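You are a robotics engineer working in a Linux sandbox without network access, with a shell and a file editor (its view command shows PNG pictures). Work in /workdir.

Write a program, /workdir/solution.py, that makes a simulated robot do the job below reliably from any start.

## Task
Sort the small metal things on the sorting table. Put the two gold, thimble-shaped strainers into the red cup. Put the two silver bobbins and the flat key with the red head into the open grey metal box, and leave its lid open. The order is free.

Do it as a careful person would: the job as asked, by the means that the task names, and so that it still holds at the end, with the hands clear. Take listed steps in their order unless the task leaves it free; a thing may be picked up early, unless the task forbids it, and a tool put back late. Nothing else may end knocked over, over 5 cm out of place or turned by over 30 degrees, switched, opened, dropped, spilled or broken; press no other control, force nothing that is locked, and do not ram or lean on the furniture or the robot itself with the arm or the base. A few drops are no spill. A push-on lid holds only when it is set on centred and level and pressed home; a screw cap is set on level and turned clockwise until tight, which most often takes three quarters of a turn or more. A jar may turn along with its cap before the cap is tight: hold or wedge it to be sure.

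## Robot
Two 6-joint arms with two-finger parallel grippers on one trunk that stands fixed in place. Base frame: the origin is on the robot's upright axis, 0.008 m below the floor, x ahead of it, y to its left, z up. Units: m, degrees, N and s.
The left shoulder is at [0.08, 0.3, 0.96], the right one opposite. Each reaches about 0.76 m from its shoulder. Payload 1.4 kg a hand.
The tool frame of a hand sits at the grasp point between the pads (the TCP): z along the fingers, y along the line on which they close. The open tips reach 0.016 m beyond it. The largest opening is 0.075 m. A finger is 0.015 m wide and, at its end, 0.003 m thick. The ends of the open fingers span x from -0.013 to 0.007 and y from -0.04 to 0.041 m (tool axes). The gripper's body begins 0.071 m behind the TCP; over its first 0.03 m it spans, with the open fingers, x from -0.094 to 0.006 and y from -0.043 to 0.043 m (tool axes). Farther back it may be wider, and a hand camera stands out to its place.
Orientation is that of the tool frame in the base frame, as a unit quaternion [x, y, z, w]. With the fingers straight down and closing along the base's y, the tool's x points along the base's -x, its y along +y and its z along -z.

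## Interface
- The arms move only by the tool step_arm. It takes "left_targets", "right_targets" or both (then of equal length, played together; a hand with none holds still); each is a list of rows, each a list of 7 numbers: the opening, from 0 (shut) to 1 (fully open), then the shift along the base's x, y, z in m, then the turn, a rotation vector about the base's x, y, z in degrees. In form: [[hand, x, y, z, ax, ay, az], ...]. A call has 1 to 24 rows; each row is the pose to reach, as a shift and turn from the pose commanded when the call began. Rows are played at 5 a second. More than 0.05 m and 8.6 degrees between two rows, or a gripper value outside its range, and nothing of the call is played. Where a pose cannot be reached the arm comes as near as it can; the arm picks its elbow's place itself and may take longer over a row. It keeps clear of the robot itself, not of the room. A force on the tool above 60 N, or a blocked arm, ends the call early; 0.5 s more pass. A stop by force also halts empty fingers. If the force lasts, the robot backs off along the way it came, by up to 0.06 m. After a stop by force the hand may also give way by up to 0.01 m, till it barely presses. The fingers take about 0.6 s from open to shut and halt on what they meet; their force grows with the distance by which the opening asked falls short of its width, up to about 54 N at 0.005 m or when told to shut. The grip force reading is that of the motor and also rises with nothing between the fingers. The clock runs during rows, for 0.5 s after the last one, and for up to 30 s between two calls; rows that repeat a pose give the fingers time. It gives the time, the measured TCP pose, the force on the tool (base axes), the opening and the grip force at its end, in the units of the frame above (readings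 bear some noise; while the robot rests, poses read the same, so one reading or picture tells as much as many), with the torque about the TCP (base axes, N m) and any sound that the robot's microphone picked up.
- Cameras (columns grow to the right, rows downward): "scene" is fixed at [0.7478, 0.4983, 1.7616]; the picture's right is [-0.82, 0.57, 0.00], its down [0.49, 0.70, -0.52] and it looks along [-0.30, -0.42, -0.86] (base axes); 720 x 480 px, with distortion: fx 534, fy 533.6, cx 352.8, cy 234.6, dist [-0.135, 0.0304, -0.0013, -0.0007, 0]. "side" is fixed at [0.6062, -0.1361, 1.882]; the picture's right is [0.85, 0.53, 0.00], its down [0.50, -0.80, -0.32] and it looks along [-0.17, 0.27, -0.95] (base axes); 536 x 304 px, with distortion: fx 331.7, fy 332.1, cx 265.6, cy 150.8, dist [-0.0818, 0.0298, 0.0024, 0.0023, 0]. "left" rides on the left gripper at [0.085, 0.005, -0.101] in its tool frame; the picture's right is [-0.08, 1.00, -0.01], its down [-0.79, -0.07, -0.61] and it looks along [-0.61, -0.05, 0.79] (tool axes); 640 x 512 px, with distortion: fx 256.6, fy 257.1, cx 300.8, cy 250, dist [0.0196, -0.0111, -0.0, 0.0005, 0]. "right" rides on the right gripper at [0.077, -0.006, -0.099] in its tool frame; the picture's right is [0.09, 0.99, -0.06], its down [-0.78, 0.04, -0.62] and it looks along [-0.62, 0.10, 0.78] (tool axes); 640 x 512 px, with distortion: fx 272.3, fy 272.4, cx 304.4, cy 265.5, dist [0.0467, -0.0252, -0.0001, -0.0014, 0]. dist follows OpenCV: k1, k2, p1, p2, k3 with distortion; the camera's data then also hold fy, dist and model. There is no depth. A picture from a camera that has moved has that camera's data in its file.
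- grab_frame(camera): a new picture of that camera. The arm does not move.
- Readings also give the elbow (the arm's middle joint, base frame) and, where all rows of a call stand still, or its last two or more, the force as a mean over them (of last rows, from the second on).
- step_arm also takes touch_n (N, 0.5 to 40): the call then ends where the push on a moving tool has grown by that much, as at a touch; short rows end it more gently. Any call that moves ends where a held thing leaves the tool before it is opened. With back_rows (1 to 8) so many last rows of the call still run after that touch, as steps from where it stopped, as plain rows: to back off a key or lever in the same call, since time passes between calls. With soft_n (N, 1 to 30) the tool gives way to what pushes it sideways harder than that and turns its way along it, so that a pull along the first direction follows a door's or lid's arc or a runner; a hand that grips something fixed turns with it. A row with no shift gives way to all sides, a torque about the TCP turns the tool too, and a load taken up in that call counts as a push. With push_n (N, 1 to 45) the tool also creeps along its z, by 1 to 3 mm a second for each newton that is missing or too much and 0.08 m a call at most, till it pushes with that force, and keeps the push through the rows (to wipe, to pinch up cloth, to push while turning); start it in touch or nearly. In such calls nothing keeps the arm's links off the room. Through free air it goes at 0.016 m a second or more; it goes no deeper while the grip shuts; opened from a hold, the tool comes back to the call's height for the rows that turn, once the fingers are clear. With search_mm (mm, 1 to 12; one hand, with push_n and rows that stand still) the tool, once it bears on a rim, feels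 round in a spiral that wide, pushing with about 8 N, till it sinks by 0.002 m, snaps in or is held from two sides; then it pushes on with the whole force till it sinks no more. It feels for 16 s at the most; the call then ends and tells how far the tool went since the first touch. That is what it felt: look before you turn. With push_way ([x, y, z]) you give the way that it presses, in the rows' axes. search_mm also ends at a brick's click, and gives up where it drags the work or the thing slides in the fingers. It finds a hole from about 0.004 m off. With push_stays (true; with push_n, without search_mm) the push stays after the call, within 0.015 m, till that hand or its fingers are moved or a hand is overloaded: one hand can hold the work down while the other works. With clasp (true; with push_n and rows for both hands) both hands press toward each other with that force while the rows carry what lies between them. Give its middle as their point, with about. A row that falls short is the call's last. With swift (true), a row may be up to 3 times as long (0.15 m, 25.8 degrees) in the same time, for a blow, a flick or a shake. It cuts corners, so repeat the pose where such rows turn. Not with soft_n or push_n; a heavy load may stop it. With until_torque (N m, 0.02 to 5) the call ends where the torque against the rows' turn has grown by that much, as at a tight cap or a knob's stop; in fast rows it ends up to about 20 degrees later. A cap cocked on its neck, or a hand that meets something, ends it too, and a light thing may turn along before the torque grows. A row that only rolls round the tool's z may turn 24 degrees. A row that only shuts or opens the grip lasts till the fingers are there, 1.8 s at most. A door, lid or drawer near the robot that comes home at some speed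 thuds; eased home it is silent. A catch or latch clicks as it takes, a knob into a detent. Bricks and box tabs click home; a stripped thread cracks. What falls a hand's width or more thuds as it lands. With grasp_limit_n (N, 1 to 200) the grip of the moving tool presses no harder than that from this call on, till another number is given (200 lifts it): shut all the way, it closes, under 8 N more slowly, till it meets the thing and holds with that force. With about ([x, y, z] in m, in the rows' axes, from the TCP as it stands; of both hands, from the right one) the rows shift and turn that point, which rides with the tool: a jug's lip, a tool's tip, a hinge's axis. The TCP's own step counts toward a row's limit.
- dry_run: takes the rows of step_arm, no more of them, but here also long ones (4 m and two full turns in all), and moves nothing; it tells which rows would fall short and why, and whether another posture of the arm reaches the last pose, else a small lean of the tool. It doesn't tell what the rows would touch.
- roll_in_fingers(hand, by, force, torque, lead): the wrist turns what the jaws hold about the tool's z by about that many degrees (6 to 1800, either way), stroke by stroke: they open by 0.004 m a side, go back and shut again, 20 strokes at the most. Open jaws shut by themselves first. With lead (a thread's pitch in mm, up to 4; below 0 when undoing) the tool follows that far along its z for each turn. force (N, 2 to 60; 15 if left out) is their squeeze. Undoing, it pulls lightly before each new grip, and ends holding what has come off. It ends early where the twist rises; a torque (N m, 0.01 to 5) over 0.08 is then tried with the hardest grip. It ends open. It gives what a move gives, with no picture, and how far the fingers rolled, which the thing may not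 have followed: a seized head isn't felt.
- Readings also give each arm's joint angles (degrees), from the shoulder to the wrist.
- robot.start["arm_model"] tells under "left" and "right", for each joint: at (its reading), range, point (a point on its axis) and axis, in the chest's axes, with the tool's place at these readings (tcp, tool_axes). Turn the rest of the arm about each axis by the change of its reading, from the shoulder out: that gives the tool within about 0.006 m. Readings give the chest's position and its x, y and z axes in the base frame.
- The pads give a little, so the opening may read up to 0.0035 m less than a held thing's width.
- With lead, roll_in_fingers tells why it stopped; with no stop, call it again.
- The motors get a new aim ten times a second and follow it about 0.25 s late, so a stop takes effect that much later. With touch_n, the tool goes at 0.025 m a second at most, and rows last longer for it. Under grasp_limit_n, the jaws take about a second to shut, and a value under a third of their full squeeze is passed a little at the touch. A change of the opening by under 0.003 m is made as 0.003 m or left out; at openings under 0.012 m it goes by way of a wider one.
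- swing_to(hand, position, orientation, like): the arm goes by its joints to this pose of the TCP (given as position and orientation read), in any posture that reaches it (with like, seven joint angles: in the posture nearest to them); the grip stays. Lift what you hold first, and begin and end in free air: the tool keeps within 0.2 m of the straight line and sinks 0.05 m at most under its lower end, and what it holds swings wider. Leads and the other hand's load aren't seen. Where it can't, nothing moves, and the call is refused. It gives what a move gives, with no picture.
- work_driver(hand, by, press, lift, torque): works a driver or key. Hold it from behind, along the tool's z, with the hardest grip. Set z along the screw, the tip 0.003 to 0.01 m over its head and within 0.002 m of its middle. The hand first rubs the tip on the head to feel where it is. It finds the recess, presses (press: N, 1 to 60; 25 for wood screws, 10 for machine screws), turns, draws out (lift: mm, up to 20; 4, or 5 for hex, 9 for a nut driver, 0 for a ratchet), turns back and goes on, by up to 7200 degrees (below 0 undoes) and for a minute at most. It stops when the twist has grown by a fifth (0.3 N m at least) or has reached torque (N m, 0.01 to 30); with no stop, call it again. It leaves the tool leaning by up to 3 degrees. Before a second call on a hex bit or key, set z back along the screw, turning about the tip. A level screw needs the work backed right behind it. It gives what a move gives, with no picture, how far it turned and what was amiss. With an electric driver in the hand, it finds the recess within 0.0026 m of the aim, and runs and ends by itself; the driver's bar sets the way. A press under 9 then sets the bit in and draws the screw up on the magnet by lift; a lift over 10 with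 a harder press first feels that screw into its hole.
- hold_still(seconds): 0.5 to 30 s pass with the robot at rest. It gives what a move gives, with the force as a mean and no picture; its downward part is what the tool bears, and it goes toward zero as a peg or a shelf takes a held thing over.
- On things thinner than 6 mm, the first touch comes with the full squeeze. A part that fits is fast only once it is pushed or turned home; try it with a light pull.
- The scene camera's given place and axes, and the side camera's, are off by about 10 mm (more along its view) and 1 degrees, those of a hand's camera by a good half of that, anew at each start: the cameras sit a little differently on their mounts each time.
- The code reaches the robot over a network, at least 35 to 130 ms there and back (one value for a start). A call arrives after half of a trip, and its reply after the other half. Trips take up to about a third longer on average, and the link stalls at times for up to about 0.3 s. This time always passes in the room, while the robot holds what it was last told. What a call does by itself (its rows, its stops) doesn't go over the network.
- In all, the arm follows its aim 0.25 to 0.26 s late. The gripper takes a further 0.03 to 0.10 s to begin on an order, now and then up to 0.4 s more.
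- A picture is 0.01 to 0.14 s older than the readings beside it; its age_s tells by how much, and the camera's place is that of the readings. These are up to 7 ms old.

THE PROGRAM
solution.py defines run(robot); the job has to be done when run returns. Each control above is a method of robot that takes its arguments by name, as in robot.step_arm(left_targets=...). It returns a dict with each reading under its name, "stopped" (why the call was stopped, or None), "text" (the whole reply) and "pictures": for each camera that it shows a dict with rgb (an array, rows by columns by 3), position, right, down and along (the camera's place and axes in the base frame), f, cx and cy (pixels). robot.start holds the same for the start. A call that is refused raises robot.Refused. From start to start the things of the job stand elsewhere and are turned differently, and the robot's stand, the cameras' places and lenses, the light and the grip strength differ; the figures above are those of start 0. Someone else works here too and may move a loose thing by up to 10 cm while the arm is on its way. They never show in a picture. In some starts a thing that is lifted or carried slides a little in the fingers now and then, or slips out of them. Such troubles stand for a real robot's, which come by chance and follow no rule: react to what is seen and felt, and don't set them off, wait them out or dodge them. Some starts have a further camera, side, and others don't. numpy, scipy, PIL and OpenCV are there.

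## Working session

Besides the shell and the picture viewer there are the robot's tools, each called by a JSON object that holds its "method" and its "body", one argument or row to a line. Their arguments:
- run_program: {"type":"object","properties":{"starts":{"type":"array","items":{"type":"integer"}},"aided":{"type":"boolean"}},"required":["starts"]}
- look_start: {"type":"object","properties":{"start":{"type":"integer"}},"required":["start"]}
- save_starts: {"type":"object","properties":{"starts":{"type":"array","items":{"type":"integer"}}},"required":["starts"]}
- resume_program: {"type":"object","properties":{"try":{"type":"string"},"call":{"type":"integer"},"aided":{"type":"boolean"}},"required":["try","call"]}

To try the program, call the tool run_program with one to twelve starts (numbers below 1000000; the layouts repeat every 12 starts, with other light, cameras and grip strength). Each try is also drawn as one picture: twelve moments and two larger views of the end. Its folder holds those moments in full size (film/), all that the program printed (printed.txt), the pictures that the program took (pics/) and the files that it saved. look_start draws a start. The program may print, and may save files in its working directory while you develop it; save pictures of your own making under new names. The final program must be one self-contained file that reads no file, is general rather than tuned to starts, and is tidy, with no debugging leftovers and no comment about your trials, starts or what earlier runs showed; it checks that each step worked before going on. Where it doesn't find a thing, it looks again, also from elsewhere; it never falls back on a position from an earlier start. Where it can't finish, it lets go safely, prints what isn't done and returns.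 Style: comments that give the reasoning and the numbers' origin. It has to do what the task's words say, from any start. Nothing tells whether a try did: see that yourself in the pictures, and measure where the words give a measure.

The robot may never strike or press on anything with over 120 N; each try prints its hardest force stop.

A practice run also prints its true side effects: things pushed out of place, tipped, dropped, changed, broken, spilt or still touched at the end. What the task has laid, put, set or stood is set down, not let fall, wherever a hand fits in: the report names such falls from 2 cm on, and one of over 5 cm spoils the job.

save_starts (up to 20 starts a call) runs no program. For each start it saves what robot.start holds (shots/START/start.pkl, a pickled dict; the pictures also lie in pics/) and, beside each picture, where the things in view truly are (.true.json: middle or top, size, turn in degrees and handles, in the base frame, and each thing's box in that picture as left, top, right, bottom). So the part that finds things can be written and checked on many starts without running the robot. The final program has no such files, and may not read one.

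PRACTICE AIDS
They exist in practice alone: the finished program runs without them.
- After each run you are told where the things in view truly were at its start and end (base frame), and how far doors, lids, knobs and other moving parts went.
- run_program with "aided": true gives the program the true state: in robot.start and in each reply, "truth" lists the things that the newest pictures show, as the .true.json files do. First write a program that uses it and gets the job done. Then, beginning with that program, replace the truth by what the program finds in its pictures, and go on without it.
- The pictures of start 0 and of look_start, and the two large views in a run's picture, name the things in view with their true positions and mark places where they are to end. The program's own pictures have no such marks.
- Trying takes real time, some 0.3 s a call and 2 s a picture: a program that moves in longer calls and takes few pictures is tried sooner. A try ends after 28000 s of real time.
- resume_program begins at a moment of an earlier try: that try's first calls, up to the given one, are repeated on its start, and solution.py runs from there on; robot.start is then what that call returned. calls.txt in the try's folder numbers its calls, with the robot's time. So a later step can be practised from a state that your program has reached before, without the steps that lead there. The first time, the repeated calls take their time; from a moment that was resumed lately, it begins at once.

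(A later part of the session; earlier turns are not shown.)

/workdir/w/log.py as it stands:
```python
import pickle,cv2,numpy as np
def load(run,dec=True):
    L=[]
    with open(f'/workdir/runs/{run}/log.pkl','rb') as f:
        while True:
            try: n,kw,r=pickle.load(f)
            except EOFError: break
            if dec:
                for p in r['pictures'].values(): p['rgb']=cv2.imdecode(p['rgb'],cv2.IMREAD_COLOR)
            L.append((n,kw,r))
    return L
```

{"method": "run_program", "body": {
  "starts": [204,205,206,207,208,209,210,211,212,213,214,215],
  "aided": false
}}

```text
start 204: the program ran to its end; ended at 311 s after 168 calls; force stops 0; side effects: none; picture: runs/016_start204/film.png
truly, at the start (base frame, m): inlet strainer middle [0.537, -0.001, 0.892], turned -53.0 degrees; coin cup middle [0.675, 0.017, 0.893], turned 60.0 degrees; inlet strainer middle [0.489, -0.16, 0.888], turned -150.0 degrees; bobbin middle [0.511, 0.119, 0.878], turned -85.0 degrees; cash box middle [0.561, 0.344, 0.894], turned -88.0 degrees; bobbin middle [0.449, 0.374, 0.874], turned 17.0 degrees; coin drawer key middle [0.423, 0.219, 0.871], turned -168.0 degrees; amenity tray middle [0.522, 0.06, 0.875], turned -81.0 degrees; cash box lid middle [0.69, 0.349, 1.001], turned to 105.0 degrees (shut 0.0, open 105.0); ticket printer print key middle [0.746, 0.341, 0.916], slid to -0.0 (shut 0.0, open 0.003); table napkin middle [0.465, 0.712, 0.886], its own corners [[0.482, 0.802, 0.868], [0.547, 0.669, 0.905], [0.467, 0.58, 0.87], [0.42, 0.737, 0.868]], 35% lying open
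truly, at the end (base frame, m): inlet strainer middle [0.679, 0.001, 0.892], turned -48.0 degrees; coin cup middle [0.675, 0.017, 0.893], turned 60.0 degrees; inlet strainer middle [0.679, 0.035, 0.892], turned -126.0 degrees; bobbin middle [0.575, 0.415, 0.878], turned -58.0 degrees; cash box middle [0.561, 0.344, 0.894], turned -88.0 degrees; bobbin middle [0.543, 0.308, 0.878], turned 21.0 degrees; coin drawer key middle [0.527, 0.375, 0.875], turned -175.0 degrees; table napkin middle [0.465, 0.712, 0.886], its own corners [[0.482, 0.802, 0.868], [0.547, 0.669, 0.905], [0.467, 0.58, 0.87], [0.42, 0.737, 0.868]], 35% lying open; cash box lid middle [0.69, 0.349, 1.001], turned to 105.0 degrees (shut 0.0, open 105.0); amenity tray middle [0.522, 0.06, 0.875], turned -81.0 degrees
truly, parts that move: cash box lid turns from 0 (shut) to 105 (open) degrees: 105 at the start, 105 to 105 on the way, 105 at the end; ticket printer print key slides from 0 (shut) to 3 (open) mm: -0 at the start, -0 to -0 on the way, -0 at the end; ticket printer lid turns from 0 (shut) to 100 (open) degrees: -0 at the start, -0 to -0 on the way, -0 at the end; laundry scale tare button slides from 0 (shut) to 2 (open) mm: -0 at the start, -0 to -0 on the way, -0 at the end

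start 205: the program ran to its end; ended at 302 s after 169 calls; force stops 0; side effects: none; picture: runs/016_start205/film.png
truly, at the start (base frame, m): inlet strainer middle [0.441, -0.082, 0.88], turned -14.0 degrees; coin cup middle [0.628, -0.021, 0.881], turned 83.0 degrees; inlet strainer middle [0.576, -0.198, 0.876], turned 70.0 degrees; bobbin middle [0.479, 0.022, 0.866], turned 168.0 degrees; cash box middle [0.576, 0.232, 0.88], turned -95.0 degrees; bobbin middle [0.44, 0.375, 0.862], turned -34.0 degrees; coin drawer key middle [0.424, 0.153, 0.859], turned 26.0 degrees; amenity tray middle [0.481, -0.046, 0.863], turned -108.0 degrees; cash box lid middle [0.697, 0.221, 0.981], turned to 105.0 degrees (shut 0.0, open 105.0); table napkin middle [0.521, 0.615, 0.874], its own corners [[0.549, 0.702, 0.856], [0.596, 0.562, 0.893], [0.505, 0.485, 0.858], [0.479, 0.646, 0.856]], 35% lying open; ticket printer print key middle [0.751, 0.211, 0.904], slid to -0.0 (shut 0.0, open 0.003); laundry scale tare button middle [0.761, -0.131, 0.92], slid to -0.0 (shut 0.0, open 0.002); ticket printer middle [0.798, 0.207, 0.911], turned -95.0 degrees; wool scarf middle [0.693, 0.633, 0.893], its own corners [[0.703, 0.439, 0.882], [0.805, 0.376, 0.879], [0.635, 0.793, 0.895], [0.577, 0.874, 0.857]], 20% lying open
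truly, at the end (base frame, m): inlet strainer middle [0.614, -0.014, 0.88], turned 1.0 degrees; coin cup middle [0.628, -0.021, 0.881], turned 83.0 degrees; inlet strainer middle [0.646, -0.027, 0.88], turned 56.0 degrees; bobbin middle [0.587, 0.166, 0.866], turned -137.0 degrees; cash box middle [0.576, 0.232, 0.88], turned -95.0 degrees; bobbin middle [0.58, 0.264, 0.866], turned -53.0 degrees; coin drawer key middle [0.568, 0.202, 0.862], turned -8.0 degrees; table napkin middle [0.521, 0.615, 0.874], its own corners [[0.549, 0.702, 0.856], [0.596, 0.562, 0.893], [0.505, 0.485, 0.858], [0.479, 0.646, 0.856]], 35% lying open; amenity tray middle [0.481, -0.046, 0.863], turned -108.0 degrees
truly, parts that move: cash box lid turns from 0 (shut) to 105 (open) degrees: 105 at the start, 105 to 105 on the way, 105 at the end; ticket printer print key slides from 0 (shut) to 3 (open) mm: -0 at the start, -0 to -0 on the way, -0 at the end; laundry scale tare button slides from 0 (shut) to 2 (open) mm: -0 at the start, -0 to -0 on the way, -0 at the end; ticket printer lid turns from 0 (shut) to 100 (open) degrees: -0 at the start, -0 to -0 on the way, -0 at the end

start 206: the program ran to its end; ended at 301 s after 170 calls; force stops 0; side effects: none; picture: runs/016_start206/film.png
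truly, at the start (base frame, m): inlet strainer middle [0.486, -0.031, 0.89], turned 70.0 degrees; coin cup middle [0.656, -0.001, 0.891], turned -126.0 degrees; inlet strainer middle [0.496, -0.15, 0.886], turned -145.0 degrees; bobbin middle [0.482, 0.033, 0.876], turned 29.0 degrees; cash box middle [0.568, 0.253, 0.892], turned -90.0 degrees; bobbin middle [0.441, 0.261, 0.872], turned 70.0 degrees; coin drawer key middle [0.442, 0.171, 0.869], turned -118.0 degrees; amenity tray middle [0.493, -0.01, 0.873], turned -85.0 degrees; cash box lid middle [0.698, 0.254, 1.0], turned to 105.0 degrees (shut 0.0, open 105.0); table napkin middle [0.485, 0.624, 0.884], its own corners [[0.505, 0.713, 0.866], [0.565, 0.578, 0.903], [0.482, 0.492, 0.868], [0.441, 0.651, 0.866]], 35% lying open; ticket printer print key middle [0.753, 0.244, 0.914], slid to -0.0 (shut 0.0, open 0.003); ticket printer middle [0.8, 0.244, 0.921], turned -90.0 degrees; laundry scale tare button middle [0.795, -0.137, 0.93], slid to -0.0 (shut 0.0, open 0.002); wool scarf middle [0.655, 0.658, 0.903], its own corners [[0.683, 0.466, 0.892], [0.791, 0.413, 0.89], [0.582, 0.811, 0.905], [0.517, 0.887, 0.867]], 20% lying open
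truly, at the end (base frame, m): inlet strainer middle [0.672, -0.008, 0.89], turned 35.0 degrees; coin cup middle [0.656, 0.0, 0.891], turned -126.0 degrees; inlet strainer middle [0.642, 0.004, 0.89], turned -129.0 degrees; bobbin middle [0.527, 0.183, 0.876], turned 57.0 degrees; cash box middle [0.568, 0.253, 0.892], turned -90.0 degrees; bobbin middle [0.568, 0.218, 0.876], turned 70.0 degrees; coin drawer key middle [0.554, 0.292, 0.873], turned 175.0 degrees; table napkin middle [0.485, 0.624, 0.884], its own corners [[0.505, 0.713, 0.866], [0.565, 0.578, 0.903], [0.482, 0.492, 0.868], [0.441, 0.651, 0.866]], 35% lying open; cash box lid middle [0.698, 0.254, 1.0], turned to 105.0 degrees (shut 0.0, open 105.0)
truly, parts that move: cash box lid turns from 0 (shut) to 105 (open) degrees: 105 at the start, 105 to 105 on the way, 105 at the end; ticket printer print key slides from 0 (shut) to 3 (open) mm: -0 at the start, -0 to -0 on the way, -0 at the end; laundry scale tare button slides from 0 (shut) to 2 (open) mm: -0 at the start, -0 to -0 on the way, -0 at the end; ticket printer lid turns from 0 (shut) to 100 (open) degrees: -0 at the start, -0 to -0 on the way, -0 at the end

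start 207: the program ran to its end; ended at 320 s after 173 calls; force stops 0; side effects: none; picture: runs/016_start207/film.png
truly, at the start (base frame, m): inlet strainer middle [0.494, -0.063, 0.888], turned -114.0 degrees; coin cup middle [0.681, -0.1, 0.889], turned 79.0 degrees; inlet strainer middle [0.509, -0.249, 0.884], turned -50.0 degrees; bobbin middle [0.508, 0.016, 0.874], turned 59.0 degrees; cash box middle [0.61, 0.217, 0.892], turned -94.0 degrees; bobbin middle [0.494, 0.33, 0.87], turned -139.0 degrees; coin drawer key middle [0.469, 0.234, 0.867], turned 91.0 degrees; amenity tray middle [0.52, -0.033, 0.871], turned -105.0 degrees; table napkin middle [0.556, 0.593, 0.882], its own corners [[0.583, 0.681, 0.864], [0.632, 0.541, 0.901], [0.543, 0.462, 0.866], [0.514, 0.623, 0.864]], 35% lying open; cash box lid middle [0.749, 0.207, 1.008], turned to 105.0 degrees (shut 0.0, open 105.0); ticket printer print key middle [0.794, 0.194, 0.912], slid to -0.0 (shut 0.0, open 0.003); laundry scale tare button middle [0.814, -0.213, 0.928], slid to -0.0 (shut 0.0, open 0.002)
truly, at the end (base frame, m): inlet strainer middle [0.68, -0.078, 0.888], turned -97.0 degrees; coin cup middle [0.681, -0.097, 0.889], turned 78.0 degrees; inlet strainer middle [0.689, -0.109, 0.881], turned -69.0 degrees; bobbin middle [0.57, 0.293, 0.875], turned 84.0 degrees; cash box middle [0.61, 0.217, 0.892], turned -94.0 degrees; bobbin middle [0.613, 0.253, 0.875], turned -151.0 degrees; coin drawer key middle [0.569, 0.175, 0.871], turned 172.0 degrees; table napkin middle [0.556, 0.593, 0.882], its own corners [[0.583, 0.681, 0.864], [0.632, 0.541, 0.901], [0.543, 0.462, 0.866], [0.514, 0.623, 0.864]], 35% lying open
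truly, parts that move: cash box lid turns from 0 (shut) to 105 (open) degrees: 105 at the start, 105 to 105 on the way, 105 at the end; ticket printer print key slides from 0 (shut) to 3 (open) mm: -0 at the start, -0 to -0 on the way, -0 at the end; laundry scale tare button slides from 0 (shut) to 2 (open) mm: -0 at the start, -0 to -0 on the way, -0 at the end; ticket printer lid turns from 0 (shut) to 100 (open) degrees: -0 at the start, -0 to -0 on the way, -0 at the end

start 208: the program ran to its end; ended at 307 s after 169 calls; force stops 0; side effects: none; picture: runs/016_start208/film.png
truly, at the start (base frame, m): inlet strainer middle [0.541, -0.106, 0.877], turned -156.0 degrees; coin cup middle [0.683, -0.158, 0.878], turned -63.0 degrees; inlet strainer middle [0.453, -0.268, 0.873], turned -9.0 degrees; bobbin middle [0.53, 0.012, 0.863], turned -57.0 degrees; cash box middle [0.605, 0.207, 0.881], turned -93.0 degrees; bobbin middle [0.458, 0.27, 0.859], turned -84.0 degrees; coin drawer key middle [0.474, 0.218, 0.856], turned 14.0 degrees; amenity tray middle [0.536, -0.053, 0.86], turned -80.0 degrees; table napkin middle [0.546, 0.582, 0.871], its own corners [[0.572, 0.67, 0.854], [0.623, 0.531, 0.89], [0.535, 0.451, 0.855], [0.504, 0.611, 0.854]], 35% lying open; cash box lid middle [0.744, 0.198, 0.996], turned to 105.0 degrees (shut 0.0, open 105.0); ticket printer print key middle [0.789, 0.186, 0.901], slid to -0.0 (shut 0.0, open 0.003); wool scarf middle [0.718, 0.606, 0.89], its own corners [[0.734, 0.412, 0.879], [0.838, 0.352, 0.877], [0.655, 0.763, 0.893], [0.595, 0.843, 0.854]], 20% lying open; laundry scale tare button middle [0.831, -0.231, 0.917], slid to -0.0 (shut 0.0, open 0.002)
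truly, at the end (base frame, m): inlet strainer middle [0.685, -0.138, 0.877], turned -140.0 degrees; coin cup middle [0.683, -0.157, 0.878], turned -63.0 degrees; inlet strainer middle [0.693, -0.169, 0.881], turned -37.0 degrees; bobbin middle [0.621, 0.285, 0.864], turned -34.0 degrees; cash box middle [0.605, 0.207, 0.881], turned -93.0 degrees; bobbin middle [0.588, 0.247, 0.864], turned -89.0 degrees; coin drawer key middle [0.592, 0.172, 0.86], turned -9.0 degrees; table napkin middle [0.546, 0.582, 0.871], its own corners [[0.572, 0.67, 0.854], [0.623, 0.531, 0.89], [0.535, 0.451, 0.855], [0.504, 0.611, 0.854]], 35% lying open
truly, parts that move: cash box lid turns from 0 (shut) to 105 (open) degrees: 105 at the start, 105 to 105 on the way, 105 at the end; ticket printer print key slides from 0 (shut) to 3 (open) mm: -0 at the start, -0 to -0 on the way, -0 at the end; laundry scale tare button slides from 0 (shut) to 2 (open) mm: -0 at the start, -0 to -0 on the way, -0 at the end; ticket printer lid turns from 0 (shut) to 100 (open) degrees: -0 at the start, -0 to -0 on the way, -0 at the end

start 209: the program ran to its end; ended at 350 s after 187 calls; force stops 0; side effects: none; picture: runs/016_start209/film.png
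truly, at the start (base frame, m): inlet strainer middle [0.509, -0.062, 0.892], turned -82.0 degrees; coin cup middle [0.641, -0.098, 0.893], turned -80.0 degrees; inlet strainer middle [0.485, -0.304, 0.888], turned -18.0 degrees; bobbin middle [0.511, -0.003, 0.879], turned 177.0 degrees; cash box middle [0.566, 0.2, 0.893], turned -86.0 degrees; bobbin middle [0.398, 0.259, 0.875], turned -135.0 degrees; coin drawer key middle [0.428, 0.09, 0.871], turned -115.0 degrees; amenity tray middle [0.516, -0.063, 0.875], turned -94.0 degrees; table napkin middle [0.444, 0.564, 0.886], its own corners [[0.457, 0.655, 0.869], [0.527, 0.524, 0.905], [0.45, 0.433, 0.87], [0.398, 0.588, 0.869]], 35% lying open; cash box lid middle [0.686, 0.209, 0.992], turned to 105.0 degrees (shut 0.0, open 105.0); laundry scale tare button middle [0.796, -0.188, 0.932], slid to -0.0 (shut 0.0, open 0.002); wool scarf middle [0.611, 0.611, 0.905], its own corners [[0.653, 0.421, 0.894], [0.764, 0.376, 0.892], [0.526, 0.758, 0.908], [0.456, 0.829, 0.87]], 20% lying open
truly, at the end (base frame, m): inlet strainer middle [0.647, -0.081, 0.892], turned -77.0 degrees; coin cup middle [0.641, -0.098, 0.893], turned -80.0 degrees; inlet strainer middle [0.633, -0.11, 0.896], turned 27.0 degrees; bobbin middle [0.523, 0.261, 0.878], turned -148.0 degrees; cash box middle [0.566, 0.2, 0.893], turned -86.0 degrees; bobbin middle [0.563, 0.23, 0.878], turned -141.0 degrees; coin drawer key middle [0.578, 0.158, 0.875], turned -11.0 degrees; table napkin middle [0.444, 0.564, 0.886], its own corners [[0.457, 0.655, 0.869], [0.527, 0.524, 0.905], [0.45, 0.433, 0.87], [0.398, 0.588, 0.869]], 35% lying open; wool scarf middle [0.611, 0.611, 0.905], its own corners [[0.653, 0.421, 0.894], [0.764, 0.376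, 0.892], [0.526, 0.758, 0.908], [0.456, 0.829, 0.87]], 20% lying open; amenity tray middle [0.516, -0.063, 0.875], turned -94.0 degrees
truly, parts that move: cash box lid turns from 0 (shut) to 105 (open) degrees: 105 at the start, 105 to 105 on the way, 105 at the end; laundry scale tare button slides from 0 (shut) to 2 (open) mm: -0 at the start, -0 to -0 on the way, -0 at the end; ticket printer lid turns from 0 (shut) to 100 (open) degrees: -0 at the start, -0 to -0 on the way, -0 at the end; ticket printer print key slides from 0 (shut) to 3 (open) mm: -0 at the start, -0 to -0 on the way, -0 at the end
Looking again, as the bobbin is no longer where it was.

start 210: the program ran to its end; ended at 378 s after 209 calls; force stops 0; side effects: none; picture: runs/016_start210/film.png
truly, at the start (base frame, m): inlet strainer middle [0.487, -0.031, 0.883], turned -88.0 degrees; coin cup middle [0.716, -0.117, 0.884], turned 22.0 degrees; inlet strainer middle [0.453, -0.243, 0.879], turned 42.0 degrees; bobbin middle [0.526, 0.003, 0.869], turned -127.0 degrees; cash box middle [0.605, 0.246, 0.885], turned -95.0 degrees; bobbin middle [0.457, 0.228, 0.865], turned 113.0 degrees; coin drawer key middle [0.468, 0.135, 0.862], turned 54.0 degrees; amenity tray middle [0.508, -0.035, 0.866], turned -102.0 degrees; cash box lid middle [0.733, 0.234, 0.992], turned to 105.0 degrees (shut 0.0, open 105.0); table napkin middle [0.559, 0.624, 0.877], its own corners [[0.588, 0.71, 0.859], [0.634, 0.57, 0.896], [0.544, 0.493, 0.861], [0.518, 0.654, 0.859]], 35% lying open; ticket printer print key middle [0.788, 0.219, 0.907], slid to -0.0 (shut 0.0, open 0.003); laundry scale tare button middle [0.818, -0.183, 0.923], slid to -0.0 (shut 0.0, open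 0.002)
truly, at the end (base frame, m): inlet strainer middle [0.723, -0.1, 0.883], turned -140.0 degrees; coin cup middle [0.725, -0.113, 0.884], turned 18.0 degrees; inlet strainer middle [0.715, -0.133, 0.886], turned 102.0 degrees; bobbin middle [0.619, 0.18, 0.869], turned -99.0 degrees; cash box middle [0.605, 0.246, 0.885], turned -95.0 degrees; bobbin middle [0.582, 0.216, 0.869], turned 111.0 degrees; coin drawer key middle [0.605, 0.288, 0.866], turned -6.0 degrees; table napkin middle [0.559, 0.624, 0.877], its own corners [[0.588, 0.71, 0.859], [0.634, 0.57, 0.896], [0.544, 0.493, 0.861], [0.518, 0.654, 0.859]], 35% lying open
truly, parts that move: cash box lid turns from 0 (shut) to 105 (open) degrees: 105 at the start, 105 to 105 on the way, 105 at the end; ticket printer print key slides from 0 (shut) to 3 (open) mm: -0 at the start, -0 to -0 on the way, -0 at the end; laundry scale tare button slides from 0 (shut) to 2 (open) mm: -0 at the start, -0 to -0 on the way, -0 at the end; ticket printer lid turns from 0 (shut) to 100 (open) degrees: -0 at the start, -0 to -0 on the way, -0 at the end
Looking again, as the cup has been moved.
Looking again, as the bobbin is no longer where it was.

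start 211: the program ran to its end; ended at 310 s after 171 calls; force stops 0; side effects: none; picture: runs/016_start211/film.png
truly, at the start (base frame, m): inlet strainer middle [0.519, 0.06, 0.893], turned -145.0 degrees; coin cup middle [0.677, 0.113, 0.894], turned 109.0 degrees; inlet strainer middle [0.522, -0.134, 0.889], turned -106.0 degrees; bobbin middle [0.493, 0.146, 0.879], turned 14.0 degrees; cash box middle [0.543, 0.353, 0.896], turned -88.0 degrees; bobbin middle [0.396, 0.483, 0.875], turned 118.0 degrees; coin drawer key middle [0.406, 0.241, 0.872], turned 152.0 degrees; amenity tray middle [0.501, 0.088, 0.876], turned -98.0 degrees; cash box lid middle [0.675, 0.358, 1.005], turned to 105.0 degrees (shut 0.0, open 105.0); table napkin middle [0.446, 0.721, 0.887], its own corners [[0.463, 0.81, 0.869], [0.528, 0.677, 0.906], [0.448, 0.589, 0.871], [0.401, 0.745, 0.869]], 35% lying open
truly, at the end (base frame, m): inlet strainer middle [0.687, 0.098, 0.893], turned -166.0 degrees; coin cup middle [0.677, 0.113, 0.894], turned 109.0 degrees; inlet strainer middle [0.659, 0.12, 0.893], turned -79.0 degrees; bobbin middle [0.559, 0.426, 0.879], turned 50.0 degrees; cash box middle [0.543, 0.353, 0.896], turned -88.0 degrees; bobbin middle [0.523, 0.389, 0.879], turned 95.0 degrees; coin drawer key middle [0.519, 0.315, 0.876], turned -174.0 degrees; table napkin middle [0.446, 0.721, 0.887], its own corners [[0.463, 0.81, 0.869], [0.528, 0.677, 0.906], [0.448, 0.589, 0.871], [0.401, 0.745, 0.869]], 35% lying open; cash box lid middle [0.675, 0.358, 1.005], turned to 105.0 degrees (shut 0.0, open 105.0); amenity tray middle [0.502, 0.092, 0.876], turned -98.0 degrees
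truly, parts that move: cash box lid turns from 0 (shut) to 105 (open) degrees: 105 at the start, 105 to 105 on the way, 105 at the end; ticket printer lid turns from 0 (shut) to 100 (open) degrees: -0 at the start, -0 to -0 on the way, -0 at the end; laundry scale tare button slides from 0 (shut) to 2 (open) mm: -0 at the start, -0 to -0 on the way, -0 at the end; ticket printer print key slides from 0 (shut) to 3 (open) mm: -0 at the start, -0 to -0 on the way, -0 at the end

start 212: the program ran to its end; ended at 344 s after 188 calls; force stops 0; side effects: none; picture: runs/016_start212/film.png
truly, at the start (base frame, m): inlet strainer middle [0.493, -0.035, 0.885], turned -141.0 degrees; coin cup middle [0.683, 0.017, 0.886], turned -22.0 degrees; inlet strainer middle [0.425, -0.198, 0.881], turned -143.0 degrees; bobbin middle [0.456, 0.071, 0.871], turned 43.0 degrees; cash box middle [0.564, 0.278, 0.889], turned -91.0 degrees; bobbin middle [0.45, 0.403, 0.867], turned 101.0 degrees; coin drawer key middle [0.423, 0.231, 0.864], turned -120.0 degrees; amenity tray middle [0.48, 0.023, 0.868], turned -89.0 degrees; cash box lid middle [0.704, 0.277, 1.005], turned to 105.0 degrees (shut 0.0, open 105.0); ticket printer print key middle [0.751, 0.276, 0.909], slid to -0.0 (shut 0.0, open 0.003); table napkin middle [0.489, 0.66, 0.879], its own corners [[0.511, 0.749, 0.861], [0.568, 0.613, 0.898], [0.484, 0.529, 0.863], [0.446, 0.687, 0.861]], 35% lying open; ticket printer middle [0.799, 0.276, 0.916], turned -91.0 degrees; laundry scale tare button middle [0.785, -0.092, 0.925], slid to -0.0 (shut 0.0, open 0.002)
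truly, at the end (base frame, m): inlet strainer middle [0.698, 0.027, 0.885], turned -139.0 degrees; coin cup middle [0.682, 0.017, 0.886], turned -22.0 degrees; inlet strainer middle [0.667, 0.009, 0.885], turned -129.0 degrees; bobbin middle [0.518, 0.203, 0.872], turned 72.0 degrees; cash box middle [0.564, 0.278, 0.889], turned -91.0 degrees; bobbin middle [0.562, 0.313, 0.872], turned 113.0 degrees; coin drawer key middle [0.548, 0.241, 0.868], turned 177.0 degrees; table napkin middle [0.489, 0.66, 0.879], its own corners [[0.511, 0.749, 0.861], [0.568, 0.613, 0.898], [0.484, 0.529, 0.863], [0.446, 0.687, 0.861]], 35% lying open; cash box lid middle [0.704, 0.277, 1.005], turned to 105.0 degrees (shut 0.0, open 105.0)
truly, parts that move: cash box lid turns from 0 (shut) to 105 (open) degrees: 105 at the start, 105 to 105 on the way, 105 at the end; ticket printer print key slides from 0 (shut) to 3 (open) mm: -0 at the start, -0 to -0 on the way, -0 at the end; laundry scale tare button slides from 0 (shut) to 2 (open) mm: -0 at the start, -0 to -0 on the way, -0 at the end; ticket printer lid turns from 0 (shut) to 100 (open) degrees: -0 at the start, -0 to -0 on the way, -0 at the end
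Looking again, as the strainer is no longer where it was.

start 213: the program ran to its end; ended at 342 s after 189 calls; force stops 0; side effects: none; picture: runs/016_start213/film.png
truly, at the start (base frame, m): inlet strainer middle [0.552, -0.074, 0.875], turned 48.0 degrees; coin cup middle [0.647, -0.168, 0.876], turned 158.0 degrees; inlet strainer middle [0.429, -0.205, 0.871], turned -108.0 degrees; bobbin middle [0.544, -0.02, 0.862], turned -121.0 degrees; cash box middle [0.62, 0.193, 0.877], turned -97.0 degrees; bobbin middle [0.503, 0.26, 0.858], turned 20.0 degrees; coin drawer key middle [0.457, 0.184, 0.854], turned 117.0 degrees; amenity tray middle [0.529, -0.042, 0.858], turned -107.0 degrees; table napkin middle [0.575, 0.582, 0.869], its own corners [[0.606, 0.668, 0.852], [0.649, 0.527, 0.888], [0.557, 0.452, 0.853], [0.535, 0.614, 0.852]], 35% lying open; laundry scale tare button middle [0.77, -0.223, 0.915], slid to -0.0 (shut 0.0, open 0.002); cash box lid middle [0.746, 0.179, 0.982], turned to 105.0 degrees (shut 0.0, open 105.0); ticket printer print key middle [0.796, 0.173, 0.899], slid to -0.0 (shut 0.0, open 0.003)
truly, at the end (base frame, m): inlet strainer middle [0.651, -0.154, 0.875], turned 80.0 degrees; coin cup middle [0.645, -0.172, 0.876], turned 159.0 degrees; inlet strainer middle [0.632, -0.182, 0.875], turned -78.0 degrees; bobbin middle [0.645, 0.256, 0.861], turned -96.0 degrees; cash box middle [0.62, 0.193, 0.877], turned -97.0 degrees; bobbin middle [0.613, 0.157, 0.861], turned 14.0 degrees; coin drawer key middle [0.588, 0.226, 0.858], turned 169.0 degrees; table napkin middle [0.575, 0.582, 0.869], its own corners [[0.606, 0.668, 0.852], [0.649, 0.527, 0.888], [0.557, 0.452, 0.853], [0.535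, 0.614, 0.852]], 35% lying open
truly, parts that move: laundry scale tare button slides from 0 (shut) to 2 (open) mm: -0 at the start, -0 to -0 on the way, -0 at the end; cash box lid turns from 0 (shut) to 105 (open) degrees: 105 at the start, 105 to 105 on the way, 105 at the end; ticket printer print key slides from 0 (shut) to 3 (open) mm: -0 at the start, -0 to -0 on the way, -0 at the end; ticket printer lid turns from 0 (shut) to 100 (open) degrees: -0 at the start, -0 to -0 on the way, -0 at the end
Looking again, as the strainer is no longer where it was.

start 214: the program ran to its end; ended at 308 s after 168 calls; force stops 0; side effects: none; picture: runs/016_start214/film.png
truly, at the start (base frame, m): inlet strainer middle [0.545, -0.082, 0.893], turned 47.0 degrees; coin cup middle [0.705, -0.039, 0.894], turned 161.0 degrees; inlet strainer middle [0.602, -0.285, 0.889], turned -122.0 degrees; bobbin middle [0.54, 0.03, 0.879], turned -128.0 degrees; cash box middle [0.637, 0.203, 0.893], turned -96.0 degrees; bobbin middle [0.497, 0.24, 0.875], turned -158.0 degrees; coin drawer key middle [0.483, 0.13, 0.872], turned -109.0 degrees; table napkin middle [0.588, 0.587, 0.887], its own corners [[0.619, 0.674, 0.869], [0.663, 0.533, 0.906], [0.571, 0.457, 0.871], [0.548, 0.618, 0.869]], 35% lying open; amenity tray middle [0.537, -0.041, 0.876], turned -89.0 degrees; cash box lid middle [0.758, 0.19, 0.994], turned to 105.0 degrees (shut 0.0, open 105.0)
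truly, at the end (base frame, m): inlet strainer middle [0.721, -0.042, 0.893], turned 54.0 degrees; coin cup middle [0.704, -0.037, 0.894], turned 162.0 degrees; inlet strainer middle [0.69, -0.025, 0.893], turned -124.0 degrees; bobbin middle [0.594, 0.143, 0.879], turned -68.0 degrees; cash box middle [0.637, 0.203, 0.893], turned -96.0 degrees; bobbin middle [0.634, 0.172, 0.879], turned -159.0 degrees; coin drawer key middle [0.628, 0.23, 0.875], turned -9.0 degrees; table napkin middle [0.588, 0.587, 0.887], its own corners [[0.619, 0.674, 0.869], [0.663, 0.533, 0.906], [0.571, 0.457, 0.871], [0.548, 0.618, 0.869]], 35% lying open
truly, parts that move: cash box lid turns from 0 (shut) to 105 (open) degrees: 105 at the start, 105 to 105 on the way, 105 at the end; laundry scale tare button slides from 0 (shut) to 2 (open) mm: -0 at the start, -0 to -0 on the way, -0 at the end; ticket printer lid turns from 0 (shut) to 100 (open) degrees: -0 at the start, -0 to -0 on the way, -0 at the end; ticket printer print key slides from 0 (shut) to 3 (open) mm: -0 at the start, -0 to -0 on the way, -0 at the end

start 215: the program ran to its end; ended at 295 s after 171 calls; force stops 0; side effects: none; picture: runs/016_start215/film.png
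truly, at the start (base frame, m): inlet strainer middle [0.596, -0.082, 0.886], turned 86.0 degrees; coin cup middle [0.749, -0.024, 0.888], turned 96.0 degrees; inlet strainer middle [0.704, -0.213, 0.882], turned 1.0 degrees; bobbin middle [0.594, -0.016, 0.873], turned 157.0 degrees; cash box middle [0.652, 0.21, 0.89], turned -93.0 degrees; bobbin middle [0.514, 0.231, 0.869], turned 68.0 degrees; coin drawer key middle [0.521, 0.167, 0.865], turned -56.0 degrees; amenity tray middle [0.584, -0.065, 0.869], turned -91.0 degrees; table napkin middle [0.589, 0.586, 0.881], its own corners [[0.614, 0.673, 0.863], [0.667, 0.535, 0.899], [0.579, 0.454, 0.864], [0.547, 0.614, 0.863]], 35% lying open; cash box lid middle [0.786, 0.204, 1.001], turned to 105.0 degrees (shut 0.0, open 105.0)
truly, at the end (base frame, m): inlet strainer middle [0.765, -0.031, 0.879], turned -33.0 degrees; coin cup middle [0.753, -0.02, 0.888], turned 94.0 degrees; inlet strainer middle [0.733, -0.034, 0.906], turned 4.0 degrees; bobbin middle [0.667, 0.137, 0.873], turned 179.0 degrees; cash box middle [0.635, 0.185, 0.89], turned -87.0 degrees; bobbin middle [0.629, 0.175, 0.873], turned 79.0 degrees; coin drawer key middle [0.647, 0.244, 0.87], turned -9.0 degrees; table napkin middle [0.589, 0.586, 0.881], its own corners [[0.614, 0.673, 0.863], [0.667, 0.535, 0.899], [0.579, 0.454, 0.864], [0.547, 0.614, 0.863]], 35% lying open
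truly, parts that move: cash box lid turns from 0 (shut) to 105 (open) degrees: 105 at the start, 105 to 105 on the way, 105 at the end; ticket printer print key slides from 0 (shut) to 3 (open) mm: -0 at the start, -0 to -0 on the way, -0 at the end; laundry scale tare button slides from 0 (shut) to 2 (open) mm: -0 at the start, -0 to -0 on the way, -0 at the end; ticket printer lid turns from 0 (shut) to 100 (open) degrees: -0 at the start, -0 to -0 on the way, -0 at the end
```

```bash
cd /workdir/w && export OMP_NUM_THREADS=1 OPENBLAS_NUM_THREADS=1; python rep.py 016; grep -n "box\|==\|gripped\|release" ../runs/016_start215/out.txt | cut -c1-140; sed -n '/^\[6[2-9]\]/p;/^\[7[0-4]\]/p;/^\[8[2-9]\]/p;/^\[9[0-4]\]/p' ../runs/016_start215/out.txt | cut -c1-140
```

```text
## 016_start204
53 ALL; 63 g strainer 19 dz-2; 70 fall18; 84 g strainer 19 dz-1; 92 fall22; 105 g bobbin 24 dz-2; 111 fall4; 123 g key 25 dz2; 129 fall3; 141 g bobbin 24 dz-1; 147 fall1; 167 ALL; 168 cpu 86
## 016_start205
53 ALL; 61 g strainer 19 dz1; 69 fall-1; 81 g strainer 19 dz1; 89 fall14; 103 g key 25 dz2; 111 fall1; 123 g bobbin 24 dz-4; 129 fall1; 141 g bobbin 24 dz-0; 148 fall-1; 168 ALL; 169 cpu 82
## 016_start206
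53 ALL; 61 g strainer 20 dz-1; 67 fall5; 80 g strainer 20 dz-4; 89 fall14; 101 g bobbin 24 dz-1; 107 fall1; 121 g key 25 dz2; 129 fall1; 141 g bobbin 24 dz-2; 149 fall-0; 169 ALL; 170 cpu 83
## 016_start207
53 ALL; 62 g strainer 20 dz-3; 72 fall23; 85 g strainer 19 dz0; 92 fall31; 106 g key 25 dz2; 115 fall0; 127 g bobbin 24 dz-4; 133 fall2; 146 g bobbin 24 dz-3; 152 fall1; 172 ALL; 173 cpu 87
## 016_start208
53 ALL; 61 g strainer 20 dz-1; 67 fall10; 79 g strainer 19 dz0; 85 fall6; 100 g key 25 dz3; 109 fall2; 121 g bobbin 24 dz-2; 127 fall4; 140 g bobbin 24 dz4; 148 fall7; 168 ALL; 169 cpu 89
## 016_start209
53 ALL; 62 g strainer 19 dz-2; 69 fall32; 81 g strainer 19 dz-2; 88 fall16; 103 g key 25 dz2; 110 fall4; 122 g bobbin 24 dz-2; 128 fall2; 133 SETBACK the bobbin is no longer where it was; 150 ALL; 159 g bobbin 23 dz3; 166 fall3; 186 ALL; 187 cpu 90
## 016_start210
53 ALL; 62 g strainer 19 dz-3; 71 fall22; 75 SETBACK the cup has been moved; 92 ALL; 102 g strainer 20 dz-1; 109 fall19; 118 SETBACK the bobbin is no longer where it was; 136 ALL; 146 g bobbin 24 dz-3; 152 fall2; 164 g key 25 dz1; 170 fall4; 182 g bobbin 24 dz1; 188 fall4; 208 ALL; 209 cpu 103
## 016_start211
53 ALL; 63 g strainer 20 dz-2; 70 fall20; 71 !! step_arm ["left hand out of reach, approached as far as the arm can: row 1 (row 1: the arm can't take that pose from this posture; short by 0.0 m a; 84 g strainer 19 dz-3; 91 fall8; 105 g key 25 dz3; 113 fall4; 125 g bobbin 24 dz2; 131 fall2; 143 g bobbin 24 dz-2; 150 fall4; 170 ALL; 171 cpu 83
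## 016_start212
53 ALL; 62 g strainer 18 dz1; 69 fall24; 75 SETBACK the strainer is no longer where it was; 92 ALL; 102 g strainer 19 dz-1; 108 fall18; 121 g key 25 dz2; 130 fall2; 142 g bobbin 24 dz-3; 149 fall-1; 161 g bobbin 24 dz-3; 167 fall3; 187 ALL; 188 cpu 94
## 016_start213
53 ALL; 55 SETBACK the strainer is no longer where it was; 72 ALL; 82 g strainer 18 dz-1; 89 fall1; 100 g strainer 19 dz1; 108 fall1; 120 g bobbin 24 dz-1; 126 fall1; 140 g key 25 dz2; 149 fall2; 162 g bobbin 24 dz-4; 168 fall6; 188 ALL; 189 cpu 98
## 016_start214
53 ALL; 62 g strainer 18 dz0; 68 fall10; 81 g strainer 20 dz-1; 87 fall22; 100 g bobbin 24 dz-3; 107 fall3; 121 g key 25 dz2; 128 fall4; 140 g bobbin 24 dz1; 147 fall4; 167 ALL; 168 cpu 80
## 016_start215
53 ALL; 62 g strainer 18 dz0; 70 fall20; 84 g strainer 20 dz-1; 91 fall25; 104 g bobbin 24 dz-4; 110 fall0; 123 g key 25 dz1; 130 fall2; 141 g bobbin 24 dz-1; 149 fall-1; 170 ALL; 171 cpu 86
32:[53] search box 24 box [0.65  0.211] 0.34; box [ 0.867 -0.452] 0.17;
39:     box [0.6502 0.2106 0.858 ] -2 1.03 0.34 
47:[53] == sort strainer [ 0.5958 -0.081   0.8627]
62:[62] gripped strainer [ 0.5954 -0.0832  0.8627] 0.0184 [-0.0005 -0.0003  0.0001]
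71:[70] release [ 0.7414 -0.0044  0.8588] fall 0.02 tip 14.0 False
75:[73] == sort strainer [ 0.7046 -0.2106  0.8555]
89:[84] gripped strainer [ 0.7068 -0.2123  0.8555] 0.0201 [ 0.0007 -0.0001 -0.0009]
97:[91] release [ 0.7432 -0.0297  0.8594] fall 0.0252 tip 15.0 False
101:[94] == sort bobbin [0.5108 0.2304 0.8592]
114:[104] gripped bobbin [0.5124 0.2312 0.8592] 0.0241 [-0.0011  0.0009 -0.0035]
117:[107]    again box [0.6502 0.2106 0.858 ] [ 12.7 -11.9  -5.1] 5 23
121:[110] release [0.6272 0.1759 0.861 ] fall 0.0001 tip 1.0 False
124:[113]    again box [0.6502 0.2106 0.858 ] [  8.1 -14.7   5.2] 6 21
125:[113] == sort key [0.5104 0.1783 0.8599]
129:[115]    again box [0.6502 0.2106 0.858 ] [1.3 4.1 0.5] 5 19
138:[123] gripped key [0.5127 0.1786 0.8599] 0.0252 [ 0.0016 -0.0011  0.0011]
142:[127]    again box [0.6502 0.2106 0.858 ] [ 1.1 -7.6  6.6] 6 21
146:[130] release [0.6321 0.247  0.861 ] fall 0.0016 tip 6.0 False
149:[133]    again box [0.6502 0.2106 0.858 ] [ 6.1 -4.2 -1.7] 5 20
150:[133] == sort bobbin [ 0.5934 -0.0151  0.8619]
161:[141] gripped bobbin [ 0.5948 -0.0144  0.8619] 0.0238 [ 0.0006  0.0003 -0.0006]
164:[144]    again box [0.6502 0.2106 0.858 ] [ 7.4 -7.   7.1] 6 22
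170:[149] release [0.6668 0.138  0.861 ] fall -0.0007 tip 2.0 False
173:[152]    again box [0.6502 0.2106 0.858 ] [ 8.1 -2.7 -2. ] 4 22
184:[170]    again box [0.6502 0.2106 0.858 ] [-14.9 -14.7   3.7] -1 18
185:[170] search box 8 box [0.633 0.185] 0.32; box [ 0.632 -0.458] 0.24; box [ 0.508 -0.462] 0.18;
192:     box [0.6333 0.1853 0.8581] 3 1.03 0.32 
[62] gripped strainer [ 0.5954 -0.0832  0.8627] 0.0184 [-0.0005 -0.0003  0.0001]
[63]   move r [ 0.5899 -0.0855  0.9633] err [-0.8 -0.7 -8.6] tilt 53 [-0.8, -0.5, -3.0] 0.0187
[64]   move r [ 0.5891 -0.0862  0.9636] err [ 0.5  0.1 -0.8] tilt 53 [1.2, 0.1, -3.0] 0.0187
[65]   move r [ 0.7286 -0.0112  0.986 ] err [-0.3  0.4 12.1] tilt 74 [-6.2, -2.9, -1.2] 0.0187
[66]    again cup [ 0.7482 -0.0215  0.8563] [-0.6  1.3 -1.5] 0 41
[67]   move r [ 0.728  -0.0099  0.986 ] err [ 0.6 -0.  -3.5] tilt 73 [-5.8, -2.2, -0.7] 0.0187
[68]   move r [ 0.728  -0.0099  0.9341] err [-1.5  1.4  2.6] tilt 69 [-3.8, -2.8, 0.5] 0.0187
[69]   move r [ 0.728  -0.0099  0.9217] err [0.1 1.  0.4] tilt 69 [-10.5, -4.7, 0.1] 0.0187
[70]   move r [ 0.728  -0.0099  0.9161] err [ 0.4  0.1 -3. ] tilt 68 [-4.2, -1.4, -0.4] 0.0187
[70] release [ 0.7414 -0.0044  0.8588] fall 0.02 tip 14.0 False
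[72]   move r [ 0.728  -0.0096  0.9858] err [ 0.9 -0.  -5.8] tilt 73 [4.0, 2.5, -1.2] 0.0255
[73]    again strainer [ 0.7414 -0.0044  0.8588] [-6.8  4.1  0. ] 0 10
[73]    again cup [ 0.7477 -0.0202  0.8548] [4.2 2.7 1.3] 0 49
[73] == sort strainer [ 0.7046 -0.2106  0.8555]
[73] offer right 0.3333333333333333 9.694385882334123 1.3696511126141941
[74]   move r [ 0.7289 -0.0096  0.9871] err [0.  0.  4.7] tilt 73 [-0.6, 0.1, -1.1] 0.0255
[82]   move r [ 0.7015 -0.213   0.8885] err [ 0.1 -0.6  2.9] tilt 51 [-1.9, -0.5, 1.0] 0.0425
[83]   move r [ 0.7015 -0.213   0.8885] err [ 0.4 -0.4  0.1] tilt 51 [-2.1, -0.8, 1.8] 0.0425
[84] gripped strainer [ 0.7068 -0.2123  0.8555] 0.0201 [ 0.0007 -0.0001 -0.0009]
[85]   move r [ 0.727  -0.1153  0.964 ] err [-3.1 -0.6 -5.1] tilt 60 [-7.1, -3.0, -0.5] 0.0201
[86]   move r [ 0.7297 -0.0359  0.9794] err [ 1.8 -0.9  1.6] tilt 70 [-1.8, -1.6, 0.2] 0.0201
[87]    again cup [ 0.7519 -0.0175  0.8561] [-0.3  1.4 -0.7] 0 48
[88]   move r [ 0.7294 -0.0346  0.9794] err [ 0.7  1.2 -3.3] tilt 70 [-7.0, -4.3, -1.9] 0.0201
[89]   move r [ 0.7294 -0.0346  0.9343] err [-0.8  0.9  3.7] tilt 66 [-4.4, -2.2, -0.3] 0.0201
[90]   move r [ 0.7294 -0.0346  0.923 ] err [-0.1  1.7 -3.8] tilt 66 [-4.1, -2.9, 0.7] 0.0201
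[91]   move r [ 0.7294 -0.0346  0.9163] err [ 1.9 -0.2  2.3] tilt 66 [5.9, 2.1, 0.9] 0.0201
[91] release [ 0.7432 -0.0297  0.8594] fall 0.0252 tip 15.0 False
[93]   move r [ 0.7314 -0.0344  0.9802] err [-2.2 -0.8 -4.6] tilt 69 [2.1, 0.8, -1.2] 0.0269
[94]    again strainer [ 0.7432 -0.0297  0.8594] [0. 0. 0.] 0 0
[94]    again cup [ 0.7515 -0.0161  0.8554] [ 0.8 -2.2  0.8] 0 48
[94] == sort bobbin [0.5108 0.2304 0.8592]
[94] offer left 0.03903129925255463 0.04000000000000001 1.0338118931784417
```

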